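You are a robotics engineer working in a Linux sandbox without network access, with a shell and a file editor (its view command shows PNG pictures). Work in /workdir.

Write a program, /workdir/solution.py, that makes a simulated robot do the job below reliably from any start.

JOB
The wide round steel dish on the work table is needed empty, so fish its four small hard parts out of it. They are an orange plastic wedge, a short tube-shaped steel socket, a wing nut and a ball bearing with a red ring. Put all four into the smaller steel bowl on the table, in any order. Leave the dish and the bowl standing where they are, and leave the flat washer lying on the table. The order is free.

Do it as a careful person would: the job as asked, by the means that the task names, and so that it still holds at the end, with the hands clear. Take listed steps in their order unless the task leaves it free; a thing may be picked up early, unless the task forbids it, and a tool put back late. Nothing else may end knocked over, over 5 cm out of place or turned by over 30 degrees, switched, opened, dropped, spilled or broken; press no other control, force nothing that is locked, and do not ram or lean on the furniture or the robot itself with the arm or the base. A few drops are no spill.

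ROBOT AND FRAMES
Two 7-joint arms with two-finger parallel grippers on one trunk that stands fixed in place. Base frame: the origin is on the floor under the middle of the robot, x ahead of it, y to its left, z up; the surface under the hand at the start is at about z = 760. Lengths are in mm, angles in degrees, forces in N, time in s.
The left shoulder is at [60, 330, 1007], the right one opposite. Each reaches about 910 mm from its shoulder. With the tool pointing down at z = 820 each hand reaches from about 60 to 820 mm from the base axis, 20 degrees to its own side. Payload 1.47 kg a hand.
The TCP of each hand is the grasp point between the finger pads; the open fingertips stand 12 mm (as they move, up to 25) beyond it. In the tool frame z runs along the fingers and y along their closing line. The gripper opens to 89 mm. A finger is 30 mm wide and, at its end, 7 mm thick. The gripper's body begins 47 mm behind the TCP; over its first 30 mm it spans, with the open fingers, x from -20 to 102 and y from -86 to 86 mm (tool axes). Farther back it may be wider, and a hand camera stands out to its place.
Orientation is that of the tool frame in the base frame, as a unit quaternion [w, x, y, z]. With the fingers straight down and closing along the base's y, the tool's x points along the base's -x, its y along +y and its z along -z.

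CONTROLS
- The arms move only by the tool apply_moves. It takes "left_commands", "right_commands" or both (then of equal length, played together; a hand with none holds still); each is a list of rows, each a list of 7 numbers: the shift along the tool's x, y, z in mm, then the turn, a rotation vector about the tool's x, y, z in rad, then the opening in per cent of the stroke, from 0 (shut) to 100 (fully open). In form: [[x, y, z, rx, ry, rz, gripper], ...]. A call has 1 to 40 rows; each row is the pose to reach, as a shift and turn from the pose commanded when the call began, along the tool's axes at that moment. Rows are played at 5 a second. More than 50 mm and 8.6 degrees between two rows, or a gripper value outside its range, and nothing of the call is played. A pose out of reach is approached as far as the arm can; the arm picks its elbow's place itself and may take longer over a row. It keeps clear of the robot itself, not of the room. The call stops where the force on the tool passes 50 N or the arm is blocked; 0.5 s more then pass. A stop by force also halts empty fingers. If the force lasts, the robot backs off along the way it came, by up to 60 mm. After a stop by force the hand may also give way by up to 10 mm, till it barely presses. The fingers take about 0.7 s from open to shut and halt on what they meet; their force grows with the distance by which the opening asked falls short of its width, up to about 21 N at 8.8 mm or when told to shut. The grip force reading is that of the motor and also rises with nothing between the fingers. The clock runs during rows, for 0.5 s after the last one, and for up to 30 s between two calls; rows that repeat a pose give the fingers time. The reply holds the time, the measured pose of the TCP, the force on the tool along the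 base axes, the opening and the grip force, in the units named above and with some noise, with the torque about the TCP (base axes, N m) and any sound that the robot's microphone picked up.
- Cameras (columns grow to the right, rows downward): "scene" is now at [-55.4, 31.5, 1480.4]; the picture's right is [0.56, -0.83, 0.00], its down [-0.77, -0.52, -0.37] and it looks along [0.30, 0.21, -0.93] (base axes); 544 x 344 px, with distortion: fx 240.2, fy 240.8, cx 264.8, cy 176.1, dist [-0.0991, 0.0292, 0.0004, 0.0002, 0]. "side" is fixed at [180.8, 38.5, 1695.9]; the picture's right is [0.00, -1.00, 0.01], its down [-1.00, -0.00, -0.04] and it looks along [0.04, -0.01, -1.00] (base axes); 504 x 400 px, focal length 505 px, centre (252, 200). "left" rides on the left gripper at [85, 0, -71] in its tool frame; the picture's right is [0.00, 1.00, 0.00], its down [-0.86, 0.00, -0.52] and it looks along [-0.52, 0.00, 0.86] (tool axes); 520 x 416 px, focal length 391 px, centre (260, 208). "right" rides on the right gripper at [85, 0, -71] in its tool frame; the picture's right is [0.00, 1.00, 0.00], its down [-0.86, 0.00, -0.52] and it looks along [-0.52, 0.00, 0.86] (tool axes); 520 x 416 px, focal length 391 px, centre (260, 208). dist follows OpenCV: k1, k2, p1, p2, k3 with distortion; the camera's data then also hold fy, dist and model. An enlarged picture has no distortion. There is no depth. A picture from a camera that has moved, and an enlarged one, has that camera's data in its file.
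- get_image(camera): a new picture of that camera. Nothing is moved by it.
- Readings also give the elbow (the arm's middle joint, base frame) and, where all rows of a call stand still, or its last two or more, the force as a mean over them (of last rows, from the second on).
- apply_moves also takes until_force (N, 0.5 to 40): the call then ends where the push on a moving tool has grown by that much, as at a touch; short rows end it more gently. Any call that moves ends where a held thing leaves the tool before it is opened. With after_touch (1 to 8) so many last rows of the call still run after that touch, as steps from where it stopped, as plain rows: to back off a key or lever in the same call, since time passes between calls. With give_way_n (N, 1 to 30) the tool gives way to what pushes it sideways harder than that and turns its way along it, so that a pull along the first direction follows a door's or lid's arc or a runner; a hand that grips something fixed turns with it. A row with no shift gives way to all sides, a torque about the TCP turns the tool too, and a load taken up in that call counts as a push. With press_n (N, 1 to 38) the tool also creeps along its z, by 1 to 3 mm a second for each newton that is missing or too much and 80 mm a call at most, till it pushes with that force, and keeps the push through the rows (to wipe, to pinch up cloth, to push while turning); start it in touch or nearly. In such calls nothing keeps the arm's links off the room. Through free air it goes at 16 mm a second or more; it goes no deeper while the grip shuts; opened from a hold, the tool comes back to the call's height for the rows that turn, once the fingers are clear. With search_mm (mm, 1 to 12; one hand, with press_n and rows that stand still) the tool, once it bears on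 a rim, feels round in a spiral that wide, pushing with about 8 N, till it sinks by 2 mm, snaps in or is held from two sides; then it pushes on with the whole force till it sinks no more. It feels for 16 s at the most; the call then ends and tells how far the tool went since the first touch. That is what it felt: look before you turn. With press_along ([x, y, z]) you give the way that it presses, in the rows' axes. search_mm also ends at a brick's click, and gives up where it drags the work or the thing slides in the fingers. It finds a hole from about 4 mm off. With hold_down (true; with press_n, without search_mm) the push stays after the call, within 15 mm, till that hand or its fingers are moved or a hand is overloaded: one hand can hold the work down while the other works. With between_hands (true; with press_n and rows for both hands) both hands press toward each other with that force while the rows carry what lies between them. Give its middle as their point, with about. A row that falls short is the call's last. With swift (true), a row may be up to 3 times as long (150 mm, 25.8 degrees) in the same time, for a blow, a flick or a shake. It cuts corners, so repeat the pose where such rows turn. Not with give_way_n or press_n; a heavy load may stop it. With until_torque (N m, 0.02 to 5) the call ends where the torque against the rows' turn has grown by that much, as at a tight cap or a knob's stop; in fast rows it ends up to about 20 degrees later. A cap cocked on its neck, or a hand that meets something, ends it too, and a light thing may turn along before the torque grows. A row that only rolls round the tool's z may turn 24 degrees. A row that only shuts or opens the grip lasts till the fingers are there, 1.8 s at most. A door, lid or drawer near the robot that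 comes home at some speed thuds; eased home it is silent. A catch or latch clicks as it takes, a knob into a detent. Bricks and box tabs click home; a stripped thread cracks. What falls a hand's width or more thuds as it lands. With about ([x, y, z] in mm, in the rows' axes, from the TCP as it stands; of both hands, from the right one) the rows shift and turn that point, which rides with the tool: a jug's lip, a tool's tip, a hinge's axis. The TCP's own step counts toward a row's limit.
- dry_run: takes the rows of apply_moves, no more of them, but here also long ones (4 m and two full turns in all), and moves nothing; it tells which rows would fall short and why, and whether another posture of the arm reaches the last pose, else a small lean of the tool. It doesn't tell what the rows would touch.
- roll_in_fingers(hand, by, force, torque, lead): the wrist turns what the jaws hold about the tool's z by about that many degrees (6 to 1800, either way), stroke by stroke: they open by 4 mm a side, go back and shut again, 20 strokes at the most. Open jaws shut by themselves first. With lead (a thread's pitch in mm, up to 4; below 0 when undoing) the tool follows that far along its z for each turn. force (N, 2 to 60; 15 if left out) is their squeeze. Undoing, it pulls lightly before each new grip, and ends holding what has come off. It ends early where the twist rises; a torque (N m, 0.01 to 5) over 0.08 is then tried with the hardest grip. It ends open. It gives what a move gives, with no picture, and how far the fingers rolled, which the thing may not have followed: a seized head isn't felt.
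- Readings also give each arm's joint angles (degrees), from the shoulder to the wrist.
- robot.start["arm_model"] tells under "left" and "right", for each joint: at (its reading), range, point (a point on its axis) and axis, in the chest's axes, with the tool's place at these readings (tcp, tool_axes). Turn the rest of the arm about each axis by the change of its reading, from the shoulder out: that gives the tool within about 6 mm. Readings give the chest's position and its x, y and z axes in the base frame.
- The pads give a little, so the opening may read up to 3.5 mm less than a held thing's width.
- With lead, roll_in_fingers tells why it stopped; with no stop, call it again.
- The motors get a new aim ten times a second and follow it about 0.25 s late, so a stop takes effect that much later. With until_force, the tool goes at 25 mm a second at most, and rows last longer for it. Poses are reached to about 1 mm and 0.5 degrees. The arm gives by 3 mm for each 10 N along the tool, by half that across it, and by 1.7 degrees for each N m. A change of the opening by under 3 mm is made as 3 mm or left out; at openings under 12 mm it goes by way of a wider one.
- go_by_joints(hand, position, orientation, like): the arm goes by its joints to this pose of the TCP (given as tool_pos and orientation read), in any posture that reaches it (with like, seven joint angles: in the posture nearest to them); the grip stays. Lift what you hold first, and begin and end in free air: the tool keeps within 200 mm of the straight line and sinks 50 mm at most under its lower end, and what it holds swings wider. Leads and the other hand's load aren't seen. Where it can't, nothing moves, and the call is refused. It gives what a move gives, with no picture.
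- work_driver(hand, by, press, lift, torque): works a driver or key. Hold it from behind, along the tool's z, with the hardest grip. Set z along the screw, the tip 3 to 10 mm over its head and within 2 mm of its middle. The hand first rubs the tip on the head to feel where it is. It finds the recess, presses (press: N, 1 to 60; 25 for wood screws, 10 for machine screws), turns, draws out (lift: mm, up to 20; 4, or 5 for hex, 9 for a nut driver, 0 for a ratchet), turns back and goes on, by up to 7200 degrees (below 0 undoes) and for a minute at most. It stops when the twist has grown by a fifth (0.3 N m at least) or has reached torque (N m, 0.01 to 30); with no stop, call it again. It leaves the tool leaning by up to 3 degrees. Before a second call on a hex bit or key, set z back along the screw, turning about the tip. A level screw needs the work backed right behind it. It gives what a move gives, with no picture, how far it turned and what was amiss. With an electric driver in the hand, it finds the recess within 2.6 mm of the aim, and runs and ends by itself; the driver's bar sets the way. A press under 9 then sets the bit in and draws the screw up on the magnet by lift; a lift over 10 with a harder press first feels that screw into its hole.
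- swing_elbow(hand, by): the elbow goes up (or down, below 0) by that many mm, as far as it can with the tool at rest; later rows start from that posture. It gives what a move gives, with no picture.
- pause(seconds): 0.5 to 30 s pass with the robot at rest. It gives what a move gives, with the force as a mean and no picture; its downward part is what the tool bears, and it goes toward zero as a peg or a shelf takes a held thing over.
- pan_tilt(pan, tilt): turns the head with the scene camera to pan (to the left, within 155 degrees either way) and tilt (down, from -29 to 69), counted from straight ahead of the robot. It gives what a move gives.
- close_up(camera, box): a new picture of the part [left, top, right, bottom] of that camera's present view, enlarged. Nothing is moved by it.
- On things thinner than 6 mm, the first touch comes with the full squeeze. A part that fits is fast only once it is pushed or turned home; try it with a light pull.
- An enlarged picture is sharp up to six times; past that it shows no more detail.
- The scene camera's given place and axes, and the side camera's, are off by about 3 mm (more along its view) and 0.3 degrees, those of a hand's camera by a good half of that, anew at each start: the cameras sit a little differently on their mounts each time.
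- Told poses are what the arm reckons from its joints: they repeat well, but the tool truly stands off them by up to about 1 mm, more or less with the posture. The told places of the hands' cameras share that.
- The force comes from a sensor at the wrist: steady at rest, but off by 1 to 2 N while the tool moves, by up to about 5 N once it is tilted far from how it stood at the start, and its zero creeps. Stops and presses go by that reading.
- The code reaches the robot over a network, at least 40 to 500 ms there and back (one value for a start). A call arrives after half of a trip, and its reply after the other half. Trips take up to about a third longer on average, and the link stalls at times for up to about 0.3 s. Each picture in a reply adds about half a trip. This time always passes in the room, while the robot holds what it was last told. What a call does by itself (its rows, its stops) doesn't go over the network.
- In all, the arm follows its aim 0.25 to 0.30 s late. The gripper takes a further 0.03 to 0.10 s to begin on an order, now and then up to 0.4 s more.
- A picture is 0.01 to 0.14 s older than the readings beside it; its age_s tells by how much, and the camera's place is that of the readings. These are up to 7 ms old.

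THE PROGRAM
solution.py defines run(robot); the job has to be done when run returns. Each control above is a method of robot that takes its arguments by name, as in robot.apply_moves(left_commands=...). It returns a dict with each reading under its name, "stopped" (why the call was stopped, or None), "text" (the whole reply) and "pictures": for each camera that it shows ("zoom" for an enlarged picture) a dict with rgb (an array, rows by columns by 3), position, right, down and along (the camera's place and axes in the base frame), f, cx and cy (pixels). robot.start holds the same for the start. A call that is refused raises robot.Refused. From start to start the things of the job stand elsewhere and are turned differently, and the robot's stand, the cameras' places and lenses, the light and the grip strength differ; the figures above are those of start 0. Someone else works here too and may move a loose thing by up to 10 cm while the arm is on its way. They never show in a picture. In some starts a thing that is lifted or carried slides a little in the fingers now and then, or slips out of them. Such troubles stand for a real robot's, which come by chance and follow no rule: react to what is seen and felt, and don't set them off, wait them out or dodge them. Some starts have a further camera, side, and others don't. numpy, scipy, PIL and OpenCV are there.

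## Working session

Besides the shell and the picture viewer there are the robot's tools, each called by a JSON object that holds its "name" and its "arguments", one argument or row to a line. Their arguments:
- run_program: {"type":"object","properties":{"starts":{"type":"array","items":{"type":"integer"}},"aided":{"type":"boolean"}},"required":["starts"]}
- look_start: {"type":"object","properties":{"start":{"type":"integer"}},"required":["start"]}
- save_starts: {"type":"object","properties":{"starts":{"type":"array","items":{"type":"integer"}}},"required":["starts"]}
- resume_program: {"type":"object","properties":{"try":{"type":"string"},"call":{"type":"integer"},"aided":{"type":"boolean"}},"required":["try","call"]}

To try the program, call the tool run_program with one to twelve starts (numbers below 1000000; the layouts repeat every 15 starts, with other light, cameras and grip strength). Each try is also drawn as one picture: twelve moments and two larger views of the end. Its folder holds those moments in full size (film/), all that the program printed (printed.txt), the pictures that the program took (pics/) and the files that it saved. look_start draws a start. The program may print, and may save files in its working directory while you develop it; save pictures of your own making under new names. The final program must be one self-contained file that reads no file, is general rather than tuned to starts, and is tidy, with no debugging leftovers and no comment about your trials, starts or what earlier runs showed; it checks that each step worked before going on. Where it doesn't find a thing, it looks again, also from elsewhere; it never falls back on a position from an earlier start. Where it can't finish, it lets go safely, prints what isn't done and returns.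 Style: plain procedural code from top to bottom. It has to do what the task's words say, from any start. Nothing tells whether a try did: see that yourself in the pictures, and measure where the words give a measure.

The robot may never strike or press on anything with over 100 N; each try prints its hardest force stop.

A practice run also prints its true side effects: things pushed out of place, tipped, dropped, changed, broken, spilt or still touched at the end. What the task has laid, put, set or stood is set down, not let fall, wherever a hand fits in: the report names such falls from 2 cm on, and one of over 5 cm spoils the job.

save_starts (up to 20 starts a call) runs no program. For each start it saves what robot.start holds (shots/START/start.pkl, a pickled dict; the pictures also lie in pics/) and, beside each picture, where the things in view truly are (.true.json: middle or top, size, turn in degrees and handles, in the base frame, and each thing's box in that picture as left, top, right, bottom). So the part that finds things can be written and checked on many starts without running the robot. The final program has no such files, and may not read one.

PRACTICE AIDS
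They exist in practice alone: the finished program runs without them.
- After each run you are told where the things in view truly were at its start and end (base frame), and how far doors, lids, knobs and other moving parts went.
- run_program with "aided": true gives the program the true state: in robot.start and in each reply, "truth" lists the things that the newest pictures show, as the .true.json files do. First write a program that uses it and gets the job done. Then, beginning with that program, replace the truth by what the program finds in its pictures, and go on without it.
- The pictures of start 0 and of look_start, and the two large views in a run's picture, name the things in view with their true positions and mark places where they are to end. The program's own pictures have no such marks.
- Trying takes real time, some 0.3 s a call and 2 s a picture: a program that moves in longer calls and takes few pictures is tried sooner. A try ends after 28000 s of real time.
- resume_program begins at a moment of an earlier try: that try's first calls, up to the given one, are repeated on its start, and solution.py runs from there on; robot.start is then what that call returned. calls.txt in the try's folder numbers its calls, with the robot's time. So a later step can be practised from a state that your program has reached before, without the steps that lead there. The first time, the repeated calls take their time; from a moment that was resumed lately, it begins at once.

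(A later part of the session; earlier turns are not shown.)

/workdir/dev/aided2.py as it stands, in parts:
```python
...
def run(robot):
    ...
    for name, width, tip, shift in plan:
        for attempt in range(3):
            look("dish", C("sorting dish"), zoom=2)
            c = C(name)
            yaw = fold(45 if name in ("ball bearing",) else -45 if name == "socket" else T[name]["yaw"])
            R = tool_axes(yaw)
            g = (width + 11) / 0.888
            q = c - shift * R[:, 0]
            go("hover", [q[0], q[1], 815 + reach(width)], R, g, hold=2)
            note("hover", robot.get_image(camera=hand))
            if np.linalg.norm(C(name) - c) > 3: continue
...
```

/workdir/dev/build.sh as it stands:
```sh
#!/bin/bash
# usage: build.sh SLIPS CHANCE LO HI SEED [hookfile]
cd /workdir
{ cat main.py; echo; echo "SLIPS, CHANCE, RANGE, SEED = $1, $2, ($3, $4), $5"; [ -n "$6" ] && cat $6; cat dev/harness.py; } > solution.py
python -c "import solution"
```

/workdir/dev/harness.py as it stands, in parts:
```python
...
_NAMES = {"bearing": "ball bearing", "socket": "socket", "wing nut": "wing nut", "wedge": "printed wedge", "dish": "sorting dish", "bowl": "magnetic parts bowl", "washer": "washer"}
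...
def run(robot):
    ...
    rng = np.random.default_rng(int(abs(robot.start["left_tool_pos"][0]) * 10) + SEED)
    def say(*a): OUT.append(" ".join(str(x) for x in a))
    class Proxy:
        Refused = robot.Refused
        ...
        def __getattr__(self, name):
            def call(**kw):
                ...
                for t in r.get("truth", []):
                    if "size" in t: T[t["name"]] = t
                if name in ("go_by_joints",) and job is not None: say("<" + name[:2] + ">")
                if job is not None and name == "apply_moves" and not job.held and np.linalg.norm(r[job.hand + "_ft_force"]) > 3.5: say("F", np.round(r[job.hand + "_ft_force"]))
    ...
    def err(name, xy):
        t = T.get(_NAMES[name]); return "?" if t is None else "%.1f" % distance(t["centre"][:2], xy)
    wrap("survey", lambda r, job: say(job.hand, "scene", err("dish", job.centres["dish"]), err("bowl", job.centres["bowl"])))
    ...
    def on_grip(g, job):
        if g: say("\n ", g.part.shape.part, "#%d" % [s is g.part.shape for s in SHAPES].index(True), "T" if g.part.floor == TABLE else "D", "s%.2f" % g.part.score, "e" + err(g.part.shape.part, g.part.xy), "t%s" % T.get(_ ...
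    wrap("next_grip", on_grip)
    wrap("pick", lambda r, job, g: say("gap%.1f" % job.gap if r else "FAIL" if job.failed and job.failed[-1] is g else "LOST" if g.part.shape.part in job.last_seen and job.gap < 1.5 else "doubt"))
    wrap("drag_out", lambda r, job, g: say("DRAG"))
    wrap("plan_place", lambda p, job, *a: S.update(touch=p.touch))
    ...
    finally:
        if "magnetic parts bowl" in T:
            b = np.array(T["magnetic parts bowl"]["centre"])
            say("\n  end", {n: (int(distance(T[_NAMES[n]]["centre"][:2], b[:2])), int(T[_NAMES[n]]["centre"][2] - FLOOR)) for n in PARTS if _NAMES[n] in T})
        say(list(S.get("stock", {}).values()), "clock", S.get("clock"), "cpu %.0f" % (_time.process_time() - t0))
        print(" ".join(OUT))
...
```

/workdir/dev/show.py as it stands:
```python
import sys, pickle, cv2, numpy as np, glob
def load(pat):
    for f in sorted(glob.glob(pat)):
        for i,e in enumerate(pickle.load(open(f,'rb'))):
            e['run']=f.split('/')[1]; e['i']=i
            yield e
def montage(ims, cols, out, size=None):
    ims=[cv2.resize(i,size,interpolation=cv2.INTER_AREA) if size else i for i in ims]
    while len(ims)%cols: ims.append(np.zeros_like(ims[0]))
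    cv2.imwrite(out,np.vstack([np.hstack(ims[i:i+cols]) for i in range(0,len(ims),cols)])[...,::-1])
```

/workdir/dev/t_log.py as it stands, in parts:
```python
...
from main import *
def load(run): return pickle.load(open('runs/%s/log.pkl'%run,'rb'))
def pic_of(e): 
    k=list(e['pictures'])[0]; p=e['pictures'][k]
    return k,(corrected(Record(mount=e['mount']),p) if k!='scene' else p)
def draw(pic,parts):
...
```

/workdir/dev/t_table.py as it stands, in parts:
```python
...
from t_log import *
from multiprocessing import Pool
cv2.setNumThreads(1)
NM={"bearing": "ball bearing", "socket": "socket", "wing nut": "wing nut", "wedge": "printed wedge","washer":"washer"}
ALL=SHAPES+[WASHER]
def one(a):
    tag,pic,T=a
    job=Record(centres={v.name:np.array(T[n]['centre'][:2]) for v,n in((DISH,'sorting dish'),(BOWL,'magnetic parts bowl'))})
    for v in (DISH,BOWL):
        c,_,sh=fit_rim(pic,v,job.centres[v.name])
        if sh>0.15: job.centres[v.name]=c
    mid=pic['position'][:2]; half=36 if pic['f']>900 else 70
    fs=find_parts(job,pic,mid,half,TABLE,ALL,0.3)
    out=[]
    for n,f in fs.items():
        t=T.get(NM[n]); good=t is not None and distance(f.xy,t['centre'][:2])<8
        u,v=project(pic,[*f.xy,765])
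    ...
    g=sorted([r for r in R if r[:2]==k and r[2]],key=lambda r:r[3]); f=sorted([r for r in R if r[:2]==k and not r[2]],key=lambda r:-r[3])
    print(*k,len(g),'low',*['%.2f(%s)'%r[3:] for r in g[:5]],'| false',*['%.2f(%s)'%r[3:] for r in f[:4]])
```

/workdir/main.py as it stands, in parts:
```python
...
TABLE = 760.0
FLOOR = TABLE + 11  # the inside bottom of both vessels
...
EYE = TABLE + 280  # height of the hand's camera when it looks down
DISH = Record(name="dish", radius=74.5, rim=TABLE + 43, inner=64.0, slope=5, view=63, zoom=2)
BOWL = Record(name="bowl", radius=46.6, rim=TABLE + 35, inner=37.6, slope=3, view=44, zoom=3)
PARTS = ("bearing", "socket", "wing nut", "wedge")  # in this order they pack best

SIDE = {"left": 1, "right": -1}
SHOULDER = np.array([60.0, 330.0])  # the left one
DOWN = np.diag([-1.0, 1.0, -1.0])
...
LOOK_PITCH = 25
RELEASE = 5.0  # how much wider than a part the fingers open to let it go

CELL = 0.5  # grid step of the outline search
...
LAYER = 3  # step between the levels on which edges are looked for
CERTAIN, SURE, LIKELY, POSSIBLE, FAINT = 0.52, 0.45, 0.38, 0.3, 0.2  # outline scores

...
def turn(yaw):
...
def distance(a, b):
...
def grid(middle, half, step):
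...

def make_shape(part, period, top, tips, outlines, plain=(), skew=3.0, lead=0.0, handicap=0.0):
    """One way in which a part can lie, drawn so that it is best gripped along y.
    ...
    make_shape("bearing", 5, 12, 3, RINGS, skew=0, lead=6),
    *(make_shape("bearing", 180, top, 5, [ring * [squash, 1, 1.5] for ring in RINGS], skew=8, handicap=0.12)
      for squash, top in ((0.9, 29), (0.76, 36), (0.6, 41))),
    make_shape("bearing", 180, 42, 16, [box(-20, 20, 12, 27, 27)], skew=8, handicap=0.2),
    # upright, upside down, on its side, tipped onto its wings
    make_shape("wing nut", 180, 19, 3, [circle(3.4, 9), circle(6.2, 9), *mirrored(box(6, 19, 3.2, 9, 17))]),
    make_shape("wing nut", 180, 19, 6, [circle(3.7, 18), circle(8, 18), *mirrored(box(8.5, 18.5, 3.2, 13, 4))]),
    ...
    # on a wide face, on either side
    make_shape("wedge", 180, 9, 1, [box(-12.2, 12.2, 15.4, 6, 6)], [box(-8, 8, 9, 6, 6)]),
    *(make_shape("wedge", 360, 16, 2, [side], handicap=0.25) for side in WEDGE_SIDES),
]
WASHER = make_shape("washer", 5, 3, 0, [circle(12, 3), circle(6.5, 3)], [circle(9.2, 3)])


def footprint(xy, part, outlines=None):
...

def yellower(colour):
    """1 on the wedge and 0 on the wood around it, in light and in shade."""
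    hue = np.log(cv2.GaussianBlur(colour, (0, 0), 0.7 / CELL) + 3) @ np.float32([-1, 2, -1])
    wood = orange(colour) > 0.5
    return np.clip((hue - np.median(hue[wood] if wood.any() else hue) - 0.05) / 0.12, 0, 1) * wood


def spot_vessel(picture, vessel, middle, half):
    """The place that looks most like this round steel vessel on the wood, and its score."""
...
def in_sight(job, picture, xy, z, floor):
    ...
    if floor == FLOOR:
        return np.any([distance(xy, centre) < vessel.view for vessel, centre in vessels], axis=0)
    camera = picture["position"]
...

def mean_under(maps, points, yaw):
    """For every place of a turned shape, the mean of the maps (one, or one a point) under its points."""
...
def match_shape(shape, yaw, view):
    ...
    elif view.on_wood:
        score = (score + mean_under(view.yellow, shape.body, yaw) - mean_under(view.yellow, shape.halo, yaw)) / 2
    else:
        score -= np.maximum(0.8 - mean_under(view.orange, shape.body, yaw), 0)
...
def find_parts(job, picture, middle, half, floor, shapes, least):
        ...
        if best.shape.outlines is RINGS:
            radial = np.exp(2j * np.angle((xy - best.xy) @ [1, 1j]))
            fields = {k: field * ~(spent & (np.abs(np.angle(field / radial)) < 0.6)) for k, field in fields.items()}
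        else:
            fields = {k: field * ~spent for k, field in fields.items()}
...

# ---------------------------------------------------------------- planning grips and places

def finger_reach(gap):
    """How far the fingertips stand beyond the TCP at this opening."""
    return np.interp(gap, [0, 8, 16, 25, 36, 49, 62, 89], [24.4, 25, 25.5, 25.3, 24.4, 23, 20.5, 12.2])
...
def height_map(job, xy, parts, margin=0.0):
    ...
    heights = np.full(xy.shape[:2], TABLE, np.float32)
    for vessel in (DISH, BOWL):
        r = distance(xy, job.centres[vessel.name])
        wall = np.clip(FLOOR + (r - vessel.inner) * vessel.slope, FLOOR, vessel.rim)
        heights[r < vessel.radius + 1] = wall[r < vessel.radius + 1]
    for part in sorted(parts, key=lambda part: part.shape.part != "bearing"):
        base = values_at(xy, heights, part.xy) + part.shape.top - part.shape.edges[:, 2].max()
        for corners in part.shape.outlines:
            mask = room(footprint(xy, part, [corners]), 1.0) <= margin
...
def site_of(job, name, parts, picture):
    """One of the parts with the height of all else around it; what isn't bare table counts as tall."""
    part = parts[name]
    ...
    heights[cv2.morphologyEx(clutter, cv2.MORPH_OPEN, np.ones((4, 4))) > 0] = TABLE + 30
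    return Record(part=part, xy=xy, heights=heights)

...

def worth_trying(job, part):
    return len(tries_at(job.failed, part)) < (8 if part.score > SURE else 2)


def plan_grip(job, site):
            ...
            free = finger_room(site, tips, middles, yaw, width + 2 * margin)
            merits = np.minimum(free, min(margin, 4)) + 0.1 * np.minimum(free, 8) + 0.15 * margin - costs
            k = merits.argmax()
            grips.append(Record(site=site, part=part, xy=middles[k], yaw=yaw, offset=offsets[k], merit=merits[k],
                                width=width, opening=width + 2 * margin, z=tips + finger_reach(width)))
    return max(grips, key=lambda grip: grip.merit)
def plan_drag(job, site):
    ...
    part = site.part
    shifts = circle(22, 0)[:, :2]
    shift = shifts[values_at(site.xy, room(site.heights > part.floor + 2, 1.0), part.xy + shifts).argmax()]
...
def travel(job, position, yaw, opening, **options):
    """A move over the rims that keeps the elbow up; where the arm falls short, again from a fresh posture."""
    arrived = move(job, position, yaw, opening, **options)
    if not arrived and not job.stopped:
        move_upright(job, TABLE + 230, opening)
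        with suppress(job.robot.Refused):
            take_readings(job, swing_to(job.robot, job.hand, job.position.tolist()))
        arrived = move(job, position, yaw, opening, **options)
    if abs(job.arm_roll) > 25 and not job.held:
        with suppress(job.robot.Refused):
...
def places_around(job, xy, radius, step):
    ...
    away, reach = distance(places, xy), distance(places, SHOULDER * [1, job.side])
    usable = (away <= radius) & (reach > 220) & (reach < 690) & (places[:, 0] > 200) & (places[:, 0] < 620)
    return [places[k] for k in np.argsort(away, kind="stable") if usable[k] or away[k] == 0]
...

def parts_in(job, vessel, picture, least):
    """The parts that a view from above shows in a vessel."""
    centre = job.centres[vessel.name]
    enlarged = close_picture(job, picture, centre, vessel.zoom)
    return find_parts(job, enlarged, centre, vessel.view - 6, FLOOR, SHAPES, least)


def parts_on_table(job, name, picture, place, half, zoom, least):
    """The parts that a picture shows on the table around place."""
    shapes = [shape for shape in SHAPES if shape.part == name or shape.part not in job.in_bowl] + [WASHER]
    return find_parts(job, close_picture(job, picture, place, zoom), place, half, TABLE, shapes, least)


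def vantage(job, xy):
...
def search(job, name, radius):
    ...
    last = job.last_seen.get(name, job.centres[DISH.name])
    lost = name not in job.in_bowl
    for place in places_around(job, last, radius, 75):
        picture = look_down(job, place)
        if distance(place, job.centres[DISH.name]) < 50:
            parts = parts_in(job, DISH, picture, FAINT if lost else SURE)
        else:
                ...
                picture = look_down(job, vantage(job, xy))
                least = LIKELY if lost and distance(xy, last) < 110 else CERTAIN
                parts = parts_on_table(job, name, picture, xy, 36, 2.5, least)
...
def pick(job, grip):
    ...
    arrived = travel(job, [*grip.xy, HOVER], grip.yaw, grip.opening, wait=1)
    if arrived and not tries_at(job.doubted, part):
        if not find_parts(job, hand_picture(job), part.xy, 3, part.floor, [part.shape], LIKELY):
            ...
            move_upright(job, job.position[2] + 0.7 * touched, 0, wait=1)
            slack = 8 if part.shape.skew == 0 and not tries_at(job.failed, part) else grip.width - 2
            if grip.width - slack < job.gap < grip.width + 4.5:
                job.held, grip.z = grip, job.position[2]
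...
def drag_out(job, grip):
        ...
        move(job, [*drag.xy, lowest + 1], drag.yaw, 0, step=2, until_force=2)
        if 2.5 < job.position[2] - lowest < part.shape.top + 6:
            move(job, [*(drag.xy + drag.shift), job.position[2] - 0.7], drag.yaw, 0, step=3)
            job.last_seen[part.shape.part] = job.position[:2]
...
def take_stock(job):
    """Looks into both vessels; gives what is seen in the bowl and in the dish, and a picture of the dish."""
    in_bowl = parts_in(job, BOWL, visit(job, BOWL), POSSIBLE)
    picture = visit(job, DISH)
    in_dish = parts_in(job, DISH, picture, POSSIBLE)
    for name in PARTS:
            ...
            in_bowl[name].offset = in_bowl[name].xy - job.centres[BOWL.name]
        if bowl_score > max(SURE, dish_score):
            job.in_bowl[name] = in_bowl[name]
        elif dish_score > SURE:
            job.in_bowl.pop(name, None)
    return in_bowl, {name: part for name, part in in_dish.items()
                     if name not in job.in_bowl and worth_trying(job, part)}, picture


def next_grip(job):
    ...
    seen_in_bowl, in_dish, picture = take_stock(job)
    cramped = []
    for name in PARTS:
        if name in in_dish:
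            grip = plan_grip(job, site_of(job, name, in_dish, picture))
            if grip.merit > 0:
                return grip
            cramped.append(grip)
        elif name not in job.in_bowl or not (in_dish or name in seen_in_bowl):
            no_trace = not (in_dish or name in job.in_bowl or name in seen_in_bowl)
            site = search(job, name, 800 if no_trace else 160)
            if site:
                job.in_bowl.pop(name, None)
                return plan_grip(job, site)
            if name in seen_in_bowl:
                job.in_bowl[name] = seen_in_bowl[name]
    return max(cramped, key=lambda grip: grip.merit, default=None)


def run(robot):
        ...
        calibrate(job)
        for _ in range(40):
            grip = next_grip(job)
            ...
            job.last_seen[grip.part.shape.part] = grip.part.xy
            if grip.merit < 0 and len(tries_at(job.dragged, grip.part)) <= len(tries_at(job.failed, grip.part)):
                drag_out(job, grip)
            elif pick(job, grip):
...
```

View /workdir/view/g.png

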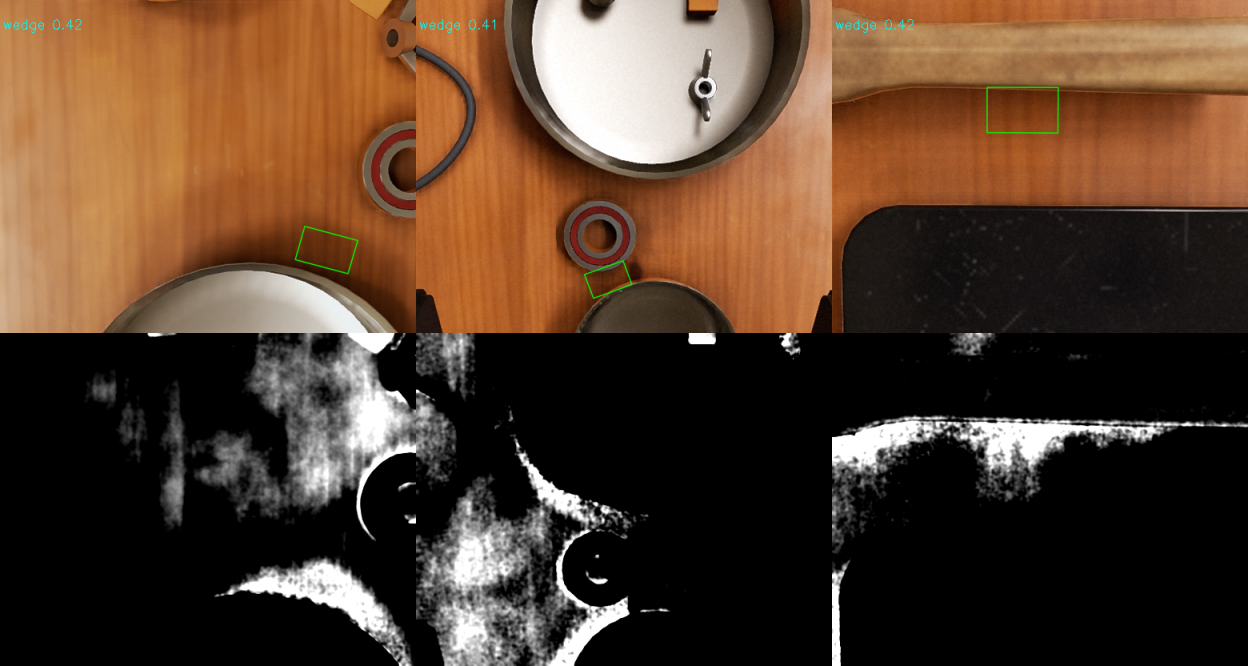

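```bash
cd /workdir && python - <<'E'
s=open('main.py').read()
def rep(a,b):
    global s
    assert s.count(a)==1,(s.count(a),a)
    s=s.replace(a,b)
def between(a,b,new):
    global s
    i=s.index(a); j=s.index(b,i)
    s=s[:i]+new+s[j:]
between('def yellower(','def spot_vessel(','''def yellower(colour):
    """How much yellower than the wood each spot is: 1 or more on the wedge."""
    hue = np.log(cv2.GaussianBlur(colour, (0, 0), 0.7 / CELL) + 3) @ np.float32([-1, 2, -1])
    wood = orange(colour) > 0.5
    return np.clip((hue - np.median(hue[wood] if wood.any() else hue)) / 0.22, -1, 2) * wood


''')
rep('''        score = (score + mean_under(view.yellow, shape.body, yaw) - mean_under(view.yellow, shape.halo, yaw)) / 2
''','''        contrast = mean_under(view.yellow, shape.body, yaw) - mean_under(view.yellow, shape.halo, yaw)
        score = np.sqrt(np.maximum(score, 0) * np.clip(contrast, 0, 1))
''')
# leaning parts keep their upper edges
rep('''        return np.any([distance(xy, centre) < vessel.view for vessel, centre in vessels], axis=0)''',
    '''        return np.any([distance(xy, centre) < vessel.view + max(z - floor - 12, 0) / vessel.slope
                       for vessel, centre in vessels], axis=0)''')
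rep('view=63, zoom=2)','view=63, zoom=1.8)')
rep('''    *(make_shape("bearing", 180, top, 5, [ring * [squash, 1, 1.5] for ring in RINGS], skew=8, handicap=0.12)
      for squash, top in ((0.9, 29), (0.76, 36), (0.6, 41))),''',
'''    *(make_shape("bearing", 180, top, tips, [ring * [squash, 1, height / 12] for ring in RINGS], skew=8, handicap=0.12)
      for squash, height, top, tips in ((0.9, 18, 29, 5), (0.76, 21, 36, 9), (0.6, 24, 41, 12))),''')
rep('*mirrored(box(6, 19, 3.2, 9, 17))]),','*mirrored(box(6, 19, 3.2, 9, 17))]),')
rep('skew=3.0, lead','skew=6.0, lead')
rep('''[box(-8, 8, 9, 6, 6)]),''','''[box(-8, 8, 9, 6, 6)], skew=3),''')
# far side of a wall
rep('''    """One of the parts with the height of all else around it; what isn't bare table counts as tall."""''',
    '''    """One of the parts with the height of all else around it.

    What isn't bare table counts as tall, and so does all beyond a vessel's wall, which the fingers must not straddle.
    """''')
rep('''    return Record(part=part, xy=xy, heights=heights)''','''    for vessel in (DISH, BOWL):
        outside = distance(xy, job.centres[vessel.name]) > vessel.radius
        if part.floor == TABLE:
            heights[~outside] = vessel.rim
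        elif vessel is DISH:
            heights[outside] = vessel.rim
    return Record(part=part, xy=xy, heights=heights)''')
rep('''    return len(tries_at(job.failed, part)) < (8 if part.score > SURE else 2)''',
    '''    return len(tries_at(job.failed + job.dragged, part)) < (10 if part.score > SURE else 5 if part.score > POSSIBLE else 2)''')
rep('''            merits = np.minimum(free, min(margin, 4)) + 0.1 * np.minimum(free, 8) + 0.15 * margin - costs
''','''            merits = np.interp(np.minimum(free, margin), [-50, 0, 4], [-200, 0, 4]) + 0.1 * np.minimum(free, 8)
            merits += 0.15 * margin - costs
''')
rep('''            grips.append(Record(site=site, part=part, xy=middles[k], yaw=yaw, offset=offsets[k], merit=merits[k],
                                width=width, opening=width + 2 * margin, z=tips + finger_reach(width)))''',
'''            grips.append(Record(site=site, part=part, xy=middles[k], yaw=yaw, offset=offsets[k], merit=merits[k],
                                free=free[k], width=width, opening=width + 2 * margin, z=tips + finger_reach(width)))''')
rep('shifts = circle(22, 0)[:, :2]','shifts = circle(DRAG, 0)[:, :2]')
rep('RELEASE = 5.0','''DRAG = 28.0  # how far a cramped part is drawn out
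ROOMY = 1.5  # the merit from which on a grip is tried without that
RELEASE = 5.0''')
rep('''    arrived = move(job, position, yaw, opening, **options)
    if not arrived and not job.stopped:
        move_upright(job, TABLE + 230, opening)
        with suppress(job.robot.Refused):
            take_readings(job, swing_to(job.robot, job.hand, job.position.tolist()))
        arrived = move(job, position, yaw, opening, **options)
''','''    for attempt in range(3):
        if attempt == 2:
            move_upright(job, TABLE + 230, opening)
            with suppress(job.robot.Refused):
                take_readings(job, swing_to(job.robot, job.hand, job.position.tolist()))
        arrived = move(job, position, yaw, opening, **options)
        if arrived or job.stopped:
            break
''')
rep('''where the arm falls short, again from a fresh posture."""''','''if the arm keeps falling short, it changes posture."""''')
rep('''            slack = 8 if part.shape.skew == 0 and not tries_at(job.failed, part) else grip.width - 2
            if grip.width - slack < job.gap < grip.width + 4.5:''','''            least = max(THINNEST[part.shape.part], 0 if tries_at(job.failed, part) else grip.width - 8)
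            if least < job.gap < grip.width + 4.5:''')
rep('''
SIDE = {''','''THINNEST = {"bearing": 8, "socket": 14, "wing nut": 2, "wedge": 2}  # the least opening that holding one reads

SIDE = {''')
rep('''        if 2.5 < job.position[2] - lowest < part.shape.top + 6:''','''        if job.stopped and 2.5 < job.position[2] - lowest < 44:''')
rep('            if grip.merit > 0:\n','            if grip.merit > ROOMY:\n')
rep('''    return max(cramped, key=lambda grip: grip.merit, default=None)''',
    '''    return min(cramped, key=lambda grip: (len(tries_at(job.failed + job.dragged, grip.part)), -grip.merit),
               default=None)''')
rep('''            if grip.merit < 0 and len(tries_at(job.dragged, grip.part)) <= len(tries_at(job.failed, grip.part)):
''','''            drag_is_due = len(tries_at(job.dragged, grip.part)) <= len(tries_at(job.failed, grip.part))
            if grip.free < -1 or (grip.merit < ROOMY and drag_is_due):
''')
open('main.py','w').write(s)
E
awk 'length>120' main.py
sed 's/^ALL=.*/ALL=[SHAPES[11]]/' dev/t_table.py > dev/t_wedge.py; timeout 570 python dev/t_wedge.py '006_*' '008_*' '011_*' '012_*'
```

```text
    return len(tries_at(job.failed + job.dragged, part)) < (10 if part.score > SURE else 5 if part.score > POSSIBLE else 2)
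234 37.76545596122742
wedge 0 24 low 0.48(012_8:79) 0.52(008_4:194) 0.53(008_4:174) 0.55(012_8:77) 0.58(008_4:43) | false 0.47(006_11:6) 0.45(011_4:15) 0.40(006_14:12) 0.39(012_10:31)
```

```bash
cd /workdir && python - <<'E'
s=open('main.py').read()
def rep(a,b):
    global s
    assert s.count(a)==1,(s.count(a),a)
    s=s.replace(a,b)
rep('''def worth_trying(job, part):
    return len(tries_at(job.failed + job.dragged, part)) < (10 if part.score > SURE else 5 if part.score > POSSIBLE else 2)''',
'''def worth_trying(job, part):
    """The more clearly a part is seen, the more often it is tried in one place."""
    return len(tries_at(job.failed + job.dragged, part)) < np.interp(part.score, [FAINT, CERTAIN], [2, 8])''')
rep('for _ in range(40):','for _ in range(60):')
open('main.py','w').write(s)
h=open('dev/harness.py').read()
h=h.replace('''say("DRAG"))''','''say("DRAG", err(g.part.shape.part, g.part.xy)))''')
h=h.replace('''        if "magnetic parts bowl" in T:
''','''        if "magnetic parts bowl" in T:
            say("\\n  moved", [round(float(distance(T[n]["centre"], T0[n]["centre"]))) for n in ("sorting dish", "magnetic parts bowl")])
''').replace('say("\\n  end"','say("end"')
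h=h.replace('''if "size" in t: T[t["name"]] = t''','''if "size" in t: T[t["name"]] = t; T0.setdefault(t["name"], t)''').replace('''    def say(''','''    T0 = {}
    def say(''')
h=h.replace('''if name in ("go_by_joints",) and job''','''if name in ("go_by_joints",) and hasattr(job, "gap") and job''')
open('dev/harness.py','w').write(h)
E
dev/build.sh 4 1.0 60 85 2; grep -n "" runs/012_start10/calls.txt | sed -n '130,150p' | cut -c1-60 | tr '\n' ';'
```

```text
130:130 316.4 s apply_moves;131:131 317.4 s swing_elbow;132:132 317.5 s get_image;133:133 317.7 s close_up;134:134 321.8 s apply_moves;135:135 321.9 s get_image;136:136 322.1 s close_up;137:137 330.1 s apply_moves;138:138 334.8 s apply_moves;139:139 337.1 s apply_moves;140:140 338.3 s apply_moves;141:141 340.4 s apply_moves;142:142 341.4 s swing_elbow;143:143 341.5 s get_image;144:144 341.8 s close_up;145:145 347.0 s apply_moves;146:146 347.1 s get_image;147:147 347.3 s close_up;148:148 358.6 s apply_moves;149:149 358.7 s get_image;150:150 361.7 s apply_moves;
```

```bash
cd /workdir && dev/build.sh 0 1.0 60 85 2
```

```text
(no output)
```

{"name": "resume_program", "arguments": {
  "try": "012_start10",
  "call": 142,
  "aided": true
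}}

```text
start 10: the program ran to its end; ended at 871 s after 398 calls; force stops 0; side effects: none; picture: runs/013_start10/film.png
truly, at the start (base frame, mm): printed wedge middle [344.0, 72.0, 775.0], turned -90.0 degrees; magnetic parts bowl middle [361.0, 290.0, 777.0], turned -105.0 degrees; socket middle [398.0, 71.0, 785.0], turned -90.0 degrees; wing nut middle [342.0, 125.0, 781.0], turned -90.0 degrees; ball bearing middle [394.0, 125.0, 777.0], turned -90.0 degrees; sorting dish middle [370.0, 99.0, 781.0], turned -90.0 degrees; motor plug middle [611.0, 90.0, 768.0], turned -90.0 degrees; kitchen scale tare button middle [514.0, 215.0, 779.0], slid to -0.0 (shut 0.0, open 2.0); washer middle [330.0, -121.0, 761.0], turned -90.0 degrees; kitchen scale middle [600.0, 270.0, 769.0], turned -90.0 degrees; open key middle [518.0, -270.0, 820.0], slid to -0.0 (shut 0.0, open 3.0); motor lead middle [692.0, -56.0, 763.0]; wire brush middle [700.0, 138.0, 780.0], turned 0.0 degrees; close key middle [518.0, -303.0, 820.0], slid to -0.0 (shut 0.0, open 3.0); microfibre cloth middle [721.0, 569.0, 763.0], its own corners [[556.0, 738.0, 764.0], [553.0, 415.0, 763.0], [876.0, 406.0, 764.0], [879.0, 730.0, 763.0]], 100% lying open; wooden test cylinder middle [680.0, -255.0, 815.0], turned -90.0 degrees
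truly, at the end (base frame, mm): printed wedge middle [342.0, 300.0, 775.0], turned 138.0 degrees; magnetic parts bowl middle [361.0, 289.0, 777.0], turned -106.0 degrees; socket middle [352.0, 153.0, 787.0], turned 127.0 degrees; wing nut middle [352.0, 270.0, 781.0], turned -68.0 degrees; ball bearing middle [378.0, 295.0, 777.0], turned 168.0 degrees; mode switch middle [520.0, -376.0, 823.0], slid to 0.0 (shut 0.0, open 16.0); cycle key middle [518.0, -336.0, 820.0], slid to -0.0 (shut 0.0, open 3.0); driver power switch middle [562.0, -376.0, 823.0], slid to 0.0 (shut 0.0, open 16.0); close key middle [518.0, -303.0, 820.0], slid to -0.0 (shut 0.0, open 3.0); steel base plate middle [523.0, -522.0, 766.0], turned -90.0 degrees; open key middle [518.0, -270.0, 820.0], slid to -0.0 (shut 0.0, open 3.0); claw driver middle [540.0, -330.0, 788.0], turned -90.0 degrees; plain carton middle [732.0, -648.0, 1020.0], turned -62.0 degrees
truly, parts that move: kitchen scale tare button slides from 0 (shut) to 2 (open) mm: -0 at the start, -0 to -0 on the way, -0 at the end; open key slides from 0 (shut) to 3 (open) mm: -0 at the start, -0 to -0 on the way, -0 at the end; close key slides from 0 (shut) to 3 (open) mm: -0 at the start, -0 to -0 on the way, -0 at the end; cycle key slides from 0 (shut) to 3 (open) mm: -0 at the start, -0 to -0 on the way, -0 at the end; mode switch slides from 0 (shut) to 16 (open) mm: 0 at the start, 0 to 0 on the way, 0 at the end; driver power switch slides from 0 (shut) to 16 (open) mm: 0 at the start, 0 to 0 on the way, 0 at the end; dowel pin slides from 0 (shut) to 16 (open) mm: 0 at the start, 0 to 0 on the way, 0 at the end
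Not in the bowl: socket
left scene 4.1 6.4 mount [-1.3  0.4  0.5] 
  wing nut #5 D s0.69 e1.3 t0 m4.5 o0 gap12.5 h-0/0 
  wedge #11 D s0.88 e2.1 t0 m3.5 o-6 gap16.3 h0/0 
  bearing #2 D s0.59 e4.1 t53 m-19.1 o-16 DRAG 8.6 
  bearing #0 D s0.82 e0.6 t0 m0.8 o-16 F [-1.  0.  3.] DRAG 14.7 
  bearing #0 D s0.85 e1.0 t0 m5.4 o-8 gap41.6 h9/12 UNREACHED UNREACHED <go> UNREACHED UNREACHED UNREACHED <go> UNREACHED UNREACHED UNREACHED <go> UNREACHED UNREACHED UNREACHED <go> UNREACHED UNREACHED UNREACHED <go> UNREACHED UNREACHED UNREACHED <go> UNREACHED 
  search socket 800 NONE 
  moved [0, 1] end {'bearing': (18, 6), 'socket': (136, 16), 'wing nut': (21, 10), 'wedge': (21, 4)} [0.82, 0.76, 0.6] clock 870.4 cpu 120
```

```bash
cd /workdir && cat > dev/t_lump.py <<'E'
import sys,glob; sys.path.insert(0,'dev')
from t_log import *
NM={"bearing": "ball bearing", "socket": "socket", "wing nut": "wing nut", "wedge": "printed wedge"}
def lump_map(pic,centre):
    xy=grid(centre,70,CELL)
    field=edge_field(pic,xy,FLOOR+10)
    radial=np.exp(2j*np.angle((xy-centre)@[1,1j]))
    busy=np.abs(field)*(np.abs(np.angle(field/radial))>0.6)*(distance(xy,centre)<66)
    return xy,cv2.GaussianBlur(np.float32(busy),(0,0),6/CELL)
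res=[];ims=[]
for run in sorted(glob.glob('runs/0*_*')):
    try: L=pickle.load(open(run+'/log.pkl','rb'))
    except Exception: continue
    done=[]
    for i,e in enumerate(L):
        if 'zoom' not in e['pictures']: continue
        T=e['truth'] if isinstance(e['truth'],dict) else {t['name']:t for t in e['truth']}
        if 'sorting dish' not in T: continue
        pic=e['pictures']['zoom']
        if 'mount' in e: pic=corrected(Record(mount=e['mount']),pic)
        d=np.array(T['sorting dish']['centre'][:2])
        if distance(pic['position'][:2],d)>12 or not 650<pic['f']<900 or pic['position'][2]>1100: continue
        c,_,sh=fit_rim(pic,DISH,d)
        if sh>0.3: d=c
        ins={n:T[NM[n]] for n in NM if NM[n] in T and distance(T[NM[n]]['centre'][:2],d)<70}
        key=str([t['centre'] for t in ins.values()])
        if key in done: continue
        done.append(key)
        xy,m=lump_map(pic,d); far=np.ones(m.shape,bool)
        for n,t in ins.items():
            r=distance(xy,t['centre'][:2]); far&=r>(32 if n in('bearing','wing nut') else 27)
            res.append((n,float(m[r<12].max()),run[5:]+':%d'%i))
        res.append(('empty' if not ins else 'rest',float(m[far].max()),run[5:]+':%d'%i))
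for k in sorted({r[0] for r in res}):
    v=sorted([r for r in res if r[0]==k],key=lambda r:r[1],reverse=k in('empty','rest'))
    print(k,len(v),'median %.2f'%np.median([r[1] for r in v]),*['%.2f(%s)'%r[1:] for r in v[:5]])
print([r for r in res if r[2].startswith('013') and r[0]=='socket'])
E
python dev/t_lump.py
```

```text
Traceback (most recent call last):
  File "/workdir/dev/t_lump.py", line 16, in <module>
    if 'zoom' not in e['pictures']: continue
                     ~^^^^^^^^^^^^
TypeError: tuple indices must be integers or slices, not str
```

```bash
cd /workdir && sed -i "s#glob.glob('runs/0\*_\*')#glob.glob('runs/00[5-9]_*')+glob.glob('runs/0[1-9]*')#" dev/t_lump.py && python dev/t_lump.py
```

```text
bearing 49 median 0.34 0.18(012_start10:13) 0.30(005_start5:2) 0.30(012_start5:8) 0.32(013_start10:28) 0.32(005_start7:2)
empty 18 median 0.05 0.07(012_start8:75) 0.07(005_start8:20) 0.07(005_start6:20) 0.07(005_start9:20) 0.06(008_start2:76)
rest 110 median 0.06 0.12(006_start15:20) 0.10(007_start0:8) 0.10(012_start5:8) 0.09(005_start2:12) 0.09(013_start10:24)
socket 76 median 0.25 0.20(011_start7:8) 0.22(012_start5:8) 0.22(012_start5:13) 0.22(006_start12:20) 0.22(005_start7:2)
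wedge 101 median 0.19 0.15(011_start4:66) 0.15(011_start7:8) 0.16(006_start12:20) 0.16(011_start7:13) 0.16(013_start10:14)
wing nut 71 median 0.28 0.21(006_start12:20) 0.22(006_start11:20) 0.24(008_start7:59) 0.24(008_start7:52) 0.25(006_start15:20)
[('socket', 0.31078222393989563, '013_start10:8'), ('socket', 0.2893131971359253, '013_start10:14'), ('socket', 0.3086300492286682, '013_start10:20'), ('socket', 0.3272324204444885, '013_start10:24'), ('socket', 0.28704139590263367, '013_start10:28'), ('socket', 0.2728177011013031, '013_start10:34')]
```

```bash
cd /workdir && python - <<'E'
s=open('main.py').read()
def rep(a,b):
    global s
    assert s.count(a)==1,(s.count(a),a)
    s=s.replace(a,b)
def between(a,b,new):
    global s
    i=s.index(a); j=s.index(b,i)
    s=s[:i]+new+s[j:]
rep('CERTAIN, SURE, LIKELY, POSSIBLE, FAINT = 0.52, 0.45, 0.38, 0.3, 0.2','CERTAIN, SURE, LIKELY, POSSIBLE = 0.52, 0.45, 0.38, 0.3')
rep('np.interp(part.score, [FAINT, CERTAIN], [2, 8])','np.interp(part.score, [POSSIBLE, CERTAIN], [2, 8])')
rep('''THINNEST = {"bearing": 8, "socket": 14, "wing nut": 2, "wedge": 2}  # the least opening that holding one reads''',
    '''THINNEST = {"bearing": 8, "socket": 14}  # the least opening at which these can be held''')
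rep('THINNEST[part.shape.part]','THINNEST.get(part.shape.part, 2)')
rep('''[circle(9.2, 3)])
''','''[circle(9.2, 3)])
LUMP = make_shape("lump", 5, 24, 4, [circle(15, 12)], skew=0)  # a part in a pose that no outline fits
''')
rep('''def mean_under(''','''def concentric(field, xy, centre):
    """Tells which edges of a field run round this centre."""
    return np.abs(np.angle(field * np.exp(-2j * np.angle((xy - centre) @ [1, 1j])))) < 0.6


def mean_under(''')
rep('''            radial = np.exp(2j * np.angle((xy - best.xy) @ [1, 1j]))
            fields = {k: field * ~(spent & (np.abs(np.angle(field / radial)) < 0.6)) for k, field in fields.items()}
''','''            fields = {k: field * ~(spent & concentric(field, xy, best.xy)) for k, field in fields.items()}
''')
rep('''

# ---------------------------------------------------------------- planning grips and places
''','''

def find_lump(job, picture, known):
    """The strongest cluster of edges in the dish that the known parts don't account for, or None."""
    centre = job.centres[DISH.name]
    xy = grid(centre, DISH.radius, CELL)
    field = edge_field(picture, xy, FLOOR + 10)
    counts = (distance(xy, centre) < DISH.inner + 2) & ~concentric(field, xy, centre)
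    for part in known:
        counts &= room(footprint(xy, part), CELL) > 5
    density = cv2.GaussianBlur(np.float32(np.abs(field) * counts), (0, 0), 6 / CELL)
    if density.max() < 0.125:
        return None
    return Record(shape=LUMP, xy=xy.reshape(-1, 2)[density.argmax()], yaw=0, floor=FLOOR, score=SURE)


# ---------------------------------------------------------------- planning grips and places
''')
rep('''    enlarged = close_picture(job, picture, centre, vessel.zoom)
    return find_parts(job, enlarged, centre, vessel.view - 6, FLOOR, SHAPES, least)
''','''    enlarged = close_picture(job, picture, centre, vessel.zoom)
    parts = find_parts(job, enlarged, centre, vessel.view - 6, FLOOR, SHAPES, POSSIBLE)
    if vessel is DISH:
        parts = {name: part for name, part in parts.items()
                 if worth_trying(job, part) and (part.score > SURE or name not in job.in_bowl)}
        lump = find_lump(job, enlarged, parts.values())
        if lump and worth_trying(job, lump):
            parts[LUMP.part] = lump
    return parts
''')
rep('''def parts_in(job, vessel, picture, least):
    """The parts that a view from above shows in a vessel."""''','''def parts_in(job, vessel, picture):
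    """The parts that a view from above shows in a vessel; in the dish, those that are worth a try."""''')
rep('''parts = parts_in(job, DISH, picture, FAINT if lost else SURE)''','''parts = parts_in(job, DISH, picture)''')
rep('''    lost = name not in job.in_bowl
''','')
rep('LIKELY if lost and distance','LIKELY if name not in job.in_bowl and distance')
rep('parts_in(job, BOWL, visit(job, BOWL), POSSIBLE)','parts_in(job, BOWL, visit(job, BOWL))')
rep('parts_in(job, DISH, picture, POSSIBLE)','parts_in(job, DISH, picture)')
rep('''    return in_bowl, {name: part for name, part in in_dish.items()
                     if name not in job.in_bowl and worth_trying(job, part)}, picture
''','''    return in_bowl, in_dish, picture
''')
rep('''        if bowl_score > max(SURE, dish_score):
            job.in_bowl[name] = in_bowl[name]
''','''        if bowl_score > max(SURE, dish_score):
            job.in_bowl[name] = in_bowl[name]
''')
between('    cramped = []\n','    return min(cramped','''    cramped = []
    for name in (LUMP.part, *PARTS):
        if name in in_dish:
            grip = plan_grip(job, site_of(job, name, in_dish, picture))
            if grip.merit > ROOMY:
                return grip
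            cramped.append(grip)
        elif name == LUMP.part or LUMP.part in in_dish:
            continue
        elif name not in job.in_bowl or not (in_dish or name in seen_in_bowl):
            no_trace = not (in_dish or name in job.in_bowl or name in seen_in_bowl)
            site = search(job, name, 800 if no_trace else 160)
            if site:
                job.in_bowl.pop(name, None)
                return plan_grip(job, site)
            if name in seen_in_bowl:
                job.in_bowl[name] = seen_in_bowl[name]
''')
rep('''    if arrived and not tries_at(job.doubted, part):''','''    if arrived and part.score > SURE and not tries_at(job.doubted, part):''')
rep('(reach < 690)','(reach < 650)')
rep('job.position[2] - 0.7], drag.yaw','job.position[2] - 1.2], drag.yaw')
open('main.py','w').write(s)
h=open('dev/harness.py').read()
h=h.replace('T.get(_NAMES[name])','T.get(_NAMES.get(name))').replace('T.get(_NAMES[g.part.shape.part], {})','T.get(_NAMES.get(g.part.shape.part), {})').replace('for s in SHAPES].index','for s in SHAPES + [LUMP]].index')
open('dev/harness.py','w').write(h)
E
awk 'length>120' main.py; dev/build.sh 0 1.0 60 85 2
python - <<'E'
t=open('/workdir/dev/t_lump.py').read()
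t=t.replace("        xy,m=lump_map(pic,d); far","        jobs.append((run[5:]+':%d'%i,pic,d,ins)); continue\n        xy,m=lump_map(pic,d); far").replace("res=[];ims=[]","res=[];jobs=[]")
t=t[:t.index("for k in sorted")]+'''
from multiprocessing import Pool
cv2.setNumThreads(1)
def one(a):
    tag,pic,d,ins=a; job=Record(centres={'dish':d,'bowl':d+500})
    parts=find_parts(job,pic,d,57,FLOOR,SHAPES,POSSIBLE); lump=find_lump(job,pic,parts.values()); out=[]
    for n,t in ins.items():
        if n not in parts: out.append('missed %s tilt %d'%(n,t['tilt']))
    for n,p in parts.items():
        if n not in ins or distance(p.xy,ins[n]['centre'][:2])>7: out.append('false %s %.2f'%(n,p.score))
        elif p.score<0.5: out.append('weak %s %.2f tilt %d'%(n,p.score,ins[n]['tilt']))
    if lump: out.append('LUMP %s'%{n:int(distance(lump.xy,t['centre'][:2])) for n,t in ins.items()})
    if out: print(tag,out,flush=True)
Pool(2).map(one,jobs,1); print('done',len(jobs))
'''
open('/workdir/dev/t_dish.py','w').write(t)
E
(nohup python dev/t_dish.py > /tmp/t_dish.txt 2>&1 &)
```

```text
(no output)
```

{"name": "resume_program", "arguments": {
  "try": "012_start10",
  "call": 142,
  "aided": true
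}}

```text
start 10: the program ran to its end; ended at 879 s after 285 calls; force stops 0; side effects: none; picture: runs/014_start10/film.png
truly, at the start (base frame, mm): printed wedge middle [344.0, 72.0, 775.0], turned -90.0 degrees; magnetic parts bowl middle [361.0, 290.0, 777.0], turned -105.0 degrees; socket middle [398.0, 71.0, 785.0], turned -90.0 degrees; wing nut middle [342.0, 125.0, 781.0], turned -90.0 degrees; ball bearing middle [394.0, 125.0, 777.0], turned -90.0 degrees; sorting dish middle [370.0, 99.0, 781.0], turned -90.0 degrees; motor plug middle [611.0, 90.0, 768.0], turned -90.0 degrees; kitchen scale tare button middle [514.0, 215.0, 779.0], slid to -0.0 (shut 0.0, open 2.0); washer middle [330.0, -121.0, 761.0], turned -90.0 degrees; kitchen scale middle [600.0, 270.0, 769.0], turned -90.0 degrees; open key middle [518.0, -270.0, 820.0], slid to -0.0 (shut 0.0, open 3.0); motor lead middle [692.0, -56.0, 763.0]; wire brush middle [700.0, 138.0, 780.0], turned 0.0 degrees; close key middle [518.0, -303.0, 820.0], slid to -0.0 (shut 0.0, open 3.0); microfibre cloth middle [721.0, 569.0, 763.0], its own corners [[556.0, 738.0, 764.0], [553.0, 415.0, 763.0], [876.0, 406.0, 764.0], [879.0, 730.0, 763.0]], 100% lying open; wooden test cylinder middle [680.0, -255.0, 815.0], turned -90.0 degrees
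truly, at the end (base frame, mm): printed wedge middle [359.0, 299.0, 775.0], turned 76.0 degrees; magnetic parts bowl middle [359.0, 290.0, 777.0], turned -102.0 degrees; socket middle [353.0, 267.0, 785.0], turned -174.0 degrees; wing nut middle [344.0, 278.0, 776.0], turned -149.0 degrees; ball bearing middle [364.0, 308.0, 782.0], turned -129.0 degrees; kitchen scale tare button middle [514.0, 215.0, 779.0], slid to -0.0 (shut 0.0, open 2.0); kitchen scale middle [600.0, 270.0, 769.0], turned -90.0 degrees; mode switch middle [520.0, -376.0, 823.0], slid to 0.0 (shut 0.0, open 16.0); cycle key middle [518.0, -336.0, 820.0], slid to -0.0 (shut 0.0, open 3.0); driver power switch middle [562.0, -376.0, 823.0], slid to 0.0 (shut 0.0, open 16.0); close key middle [518.0, -303.0, 820.0], slid to -0.0 (shut 0.0, open 3.0); microfibre cloth middle [721.0, 569.0, 763.0], its own corners [[556.0, 738.0, 764.0], [553.0, 415.0, 763.0], [876.0, 406.0, 764.0], [879.0, 730.0, 763.0]], 100% lying open; steel base plate middle [523.0, -522.0, 766.0], turned -90.0 degrees; open key middle [518.0, -270.0, 820.0], slid to -0.0 (shut 0.0, open 3.0); claw driver middle [540.0, -330.0, 788.0], turned -90.0 degrees; sorting dish middle [370.0, 99.0, 781.0], turned -90.0 degrees
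truly, parts that move: kitchen scale tare button slides from 0 (shut) to 2 (open) mm: -0 at the start, -0 to -0 on the way, -0 at the end; open key slides from 0 (shut) to 3 (open) mm: -0 at the start, -0 to -0 on the way, -0 at the end; close key slides from 0 (shut) to 3 (open) mm: -0 at the start, -0 to -0 on the way, -0 at the end; mode switch slides from 0 (shut) to 16 (open) mm: 0 at the start, 0 to 0 on the way, 0 at the end; cycle key slides from 0 (shut) to 3 (open) mm: -0 at the start, -0 to -0 on the way, -0 at the end; driver power switch slides from 0 (shut) to 16 (open) mm: 0 at the start, 0 to 0 on the way, 0 at the end
All four parts are in the bowl.
left scene 4.1 6.4 mount [-1.2  0.3  0.4] 
  wing nut #5 D s0.72 e1.4 t0 m4.5 o0 gap12.8 STOP[stopped in row 7 (left hand): the held thing left the tool; ] 
  search wing nut 160 found 
  wing nut #7 T s0.65 e1.9 t114 m5.1 o0 F [-2. -1.  9.] FAIL 
  search socket 160 found 
  socket #10 D s0.35 e2.2 t141 m-54.5 o-16 DRAG 2.9 
  search wing nut 160 found 
  wing nut #7 T s0.69 e1.5 t114 m3.5 o-2 F [-2. -1.  8.] STOP[stopped in row 4 (left hand): the held thing left the tool; ] LOST 
  search wing nut 160 found 
  wing nut #7 T s0.65 e2.5 t114 m5.3 o-2 F [-2. -1.  9.] FAIL 
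  search wing nut 160 found 
  wing nut #7 T s0.69 e2.5 t114 m3.6 o0 doubt 
  search wing nut 160 found 
  wing nut #7 T s0.69 e3.0 t114 m3.6 o0 gap19.5 h0/0 
  wedge #11 D s0.88 e2.1 t0 m3.0 o-8 gap16.0 h-0/0 
  bearing #2 D s0.58 e3.6 t53 m-31.2 o-16 DRAG 8.8 
  bearing #0 D s0.83 e0.5 t0 m0.8 o-16 DRAG 20.9 
  bearing #0 D s0.85 e0.9 t0 m5.6 o-6 gap41.9 h8/11 
  socket #10 D s0.34 e2.1 t138 m-5.1 o-16 FAIL 
  socket #9 D s0.50 e1.2 t180 m4.7 o-4 gap18.4 h-0/0 
  search wedge 160 NONE 
  moved [0, 2] end {'bearing': (18, 11), 'socket': (23, 14), 'wing nut': (19, 5), 'wedge': (9, 4)} [0.76, 0.7, 0.66] clock 878.3 cpu 223
```

```bash
cd /workdir && python - <<'E'
import sys; sys.path.insert(0,'dev')
from t_log import *
L=load('014_start10'); ims=[]
for i,e in enumerate(L):
    k,p=pic_of(e); t=e['truth'].get('wing nut')
    if k=='zoom' and 900<p['f']<1050 and t['centre'][2]<770 and distance(p['position'][:2],t['centre'][:2])<50:
        job=Record(centres=e['centres'],side=1,failed=[],dragged=[])
        parts=find_parts(job,p,np.array(t['centre'][:2]),20,TABLE,[s for s in SHAPES if s.part=='wing nut'],0.3)
        g=plan_grip(job,site_of(job,'wing nut',parts,p)); im=draw(p,parts)
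        for x,y,h in finger_points(g.opening):
            if h==0:
                u,v=project(p,[*(g.xy+turn(g.yaw)@[x,y]),763]); cv2.circle(im,(int(u),int(v)),1,(0,0,255),-1)
        u,v=project(p,t['centre']); u=int(np.clip(u,130,390)); v=int(np.clip(v,130,286))
        ims.append(cv2.resize(im[v-130:v+130,u-130:u+130],(390,390))); print(i,e['clock'],t,np.round(parts['wing nut'].xy,1),parts['wing nut'].yaw,g.yaw,round(g.width,1),round(g.opening,1))
montage(ims[:4],4,'view/g.png')
E
cat /tmp/t_dish.txt
```

```text
17 416.4 {'name': 'wing nut', 'centre': [363.0, 220.0, 765.0], 'size': [38.0, 12.0, 19.0], 'yaw': -95.0, 'tilt': 114, 'foot_top_z': [756.0, 775.0]} [361. 220.] 265 90 20.6 31.6
32 496.5 {'name': 'wing nut', 'centre': [369.0, 220.0, 765.0], 'size': [38.0, 12.0, 19.0], 'yaw': -90.0, 'tilt': 114, 'foot_top_z': [756.0, 775.0]} [367.5 219.5] 270 90 18.6 29.6
41 543.6 {'name': 'wing nut', 'centre': [388.0, 223.0, 765.0], 'size': [38.0, 12.0, 19.0], 'yaw': -90.0, 'tilt': 114, 'foot_top_z': [756.0, 775.0]} [385.5 223. ] 270 90 18.6 29.6
50 589.0 {'name': 'wing nut', 'centre': [392.0, 223.0, 765.0], 'size': [38.0, 12.0, 19.0], 'yaw': -90.0, 'tilt': 114, 'foot_top_z': [756.0, 775.0]} [389.5 223. ] 270 90 18.6 29.6
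59 628.6 {'name': 'wing nut', 'centre': [392.0, 223.0, 765.0], 'size': [38.0, 12.0, 19.0], 'yaw': -90.0, 'tilt': 114, 'foot_top_z': [756.0, 775.0]} [389.  222.5] 270 90 18.6 29.6
005_start6:2 ["LUMP {'bearing': 60, 'socket': 17, 'wing nut': 92, 'wedge': 71}"]
005_start6:6 ["LUMP {'socket': 18, 'wing nut': 93, 'wedge': 72}"]
005_start6:10 ["LUMP {'socket': 17, 'wedge': 71}"]
011_start7:28 ['weak socket 0.47 tilt 0']
012_start10:13 ['missed bearing tilt 0', "LUMP {'bearing': 13, 'socket': 82, 'wing nut': 60, 'wedge': 96}"]
012_start10:49 ['weak wedge 0.30 tilt 138', "LUMP {'bearing': 33, 'socket': 30, 'wing nut': 31, 'wedge': 9}"]
012_start10:53 ['weak wedge 0.43 tilt 138']
012_start10:58 ['false socket 0.31']
012_start10:62 ['false socket 0.32']
012_start10:68 ['weak socket 0.37 tilt 141']
012_start10:74 ['missed socket tilt 141', 'false wing nut 0.35']
012_start10:78 ['weak socket 0.34 tilt 137']
012_start10:99 ['weak socket 0.33 tilt 136']
013_start10:8 ['weak socket 0.35 tilt 141']
013_start10:14 ['weak socket 0.37 tilt 141']
013_start10:20 ['weak socket 0.32 tilt 141']
013_start10:24 ['false socket 0.32']
013_start10:34 ['missed socket tilt 141', 'false wing nut 0.34']
013_start10:28 ['weak socket 0.34 tilt 141']
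done 128
```

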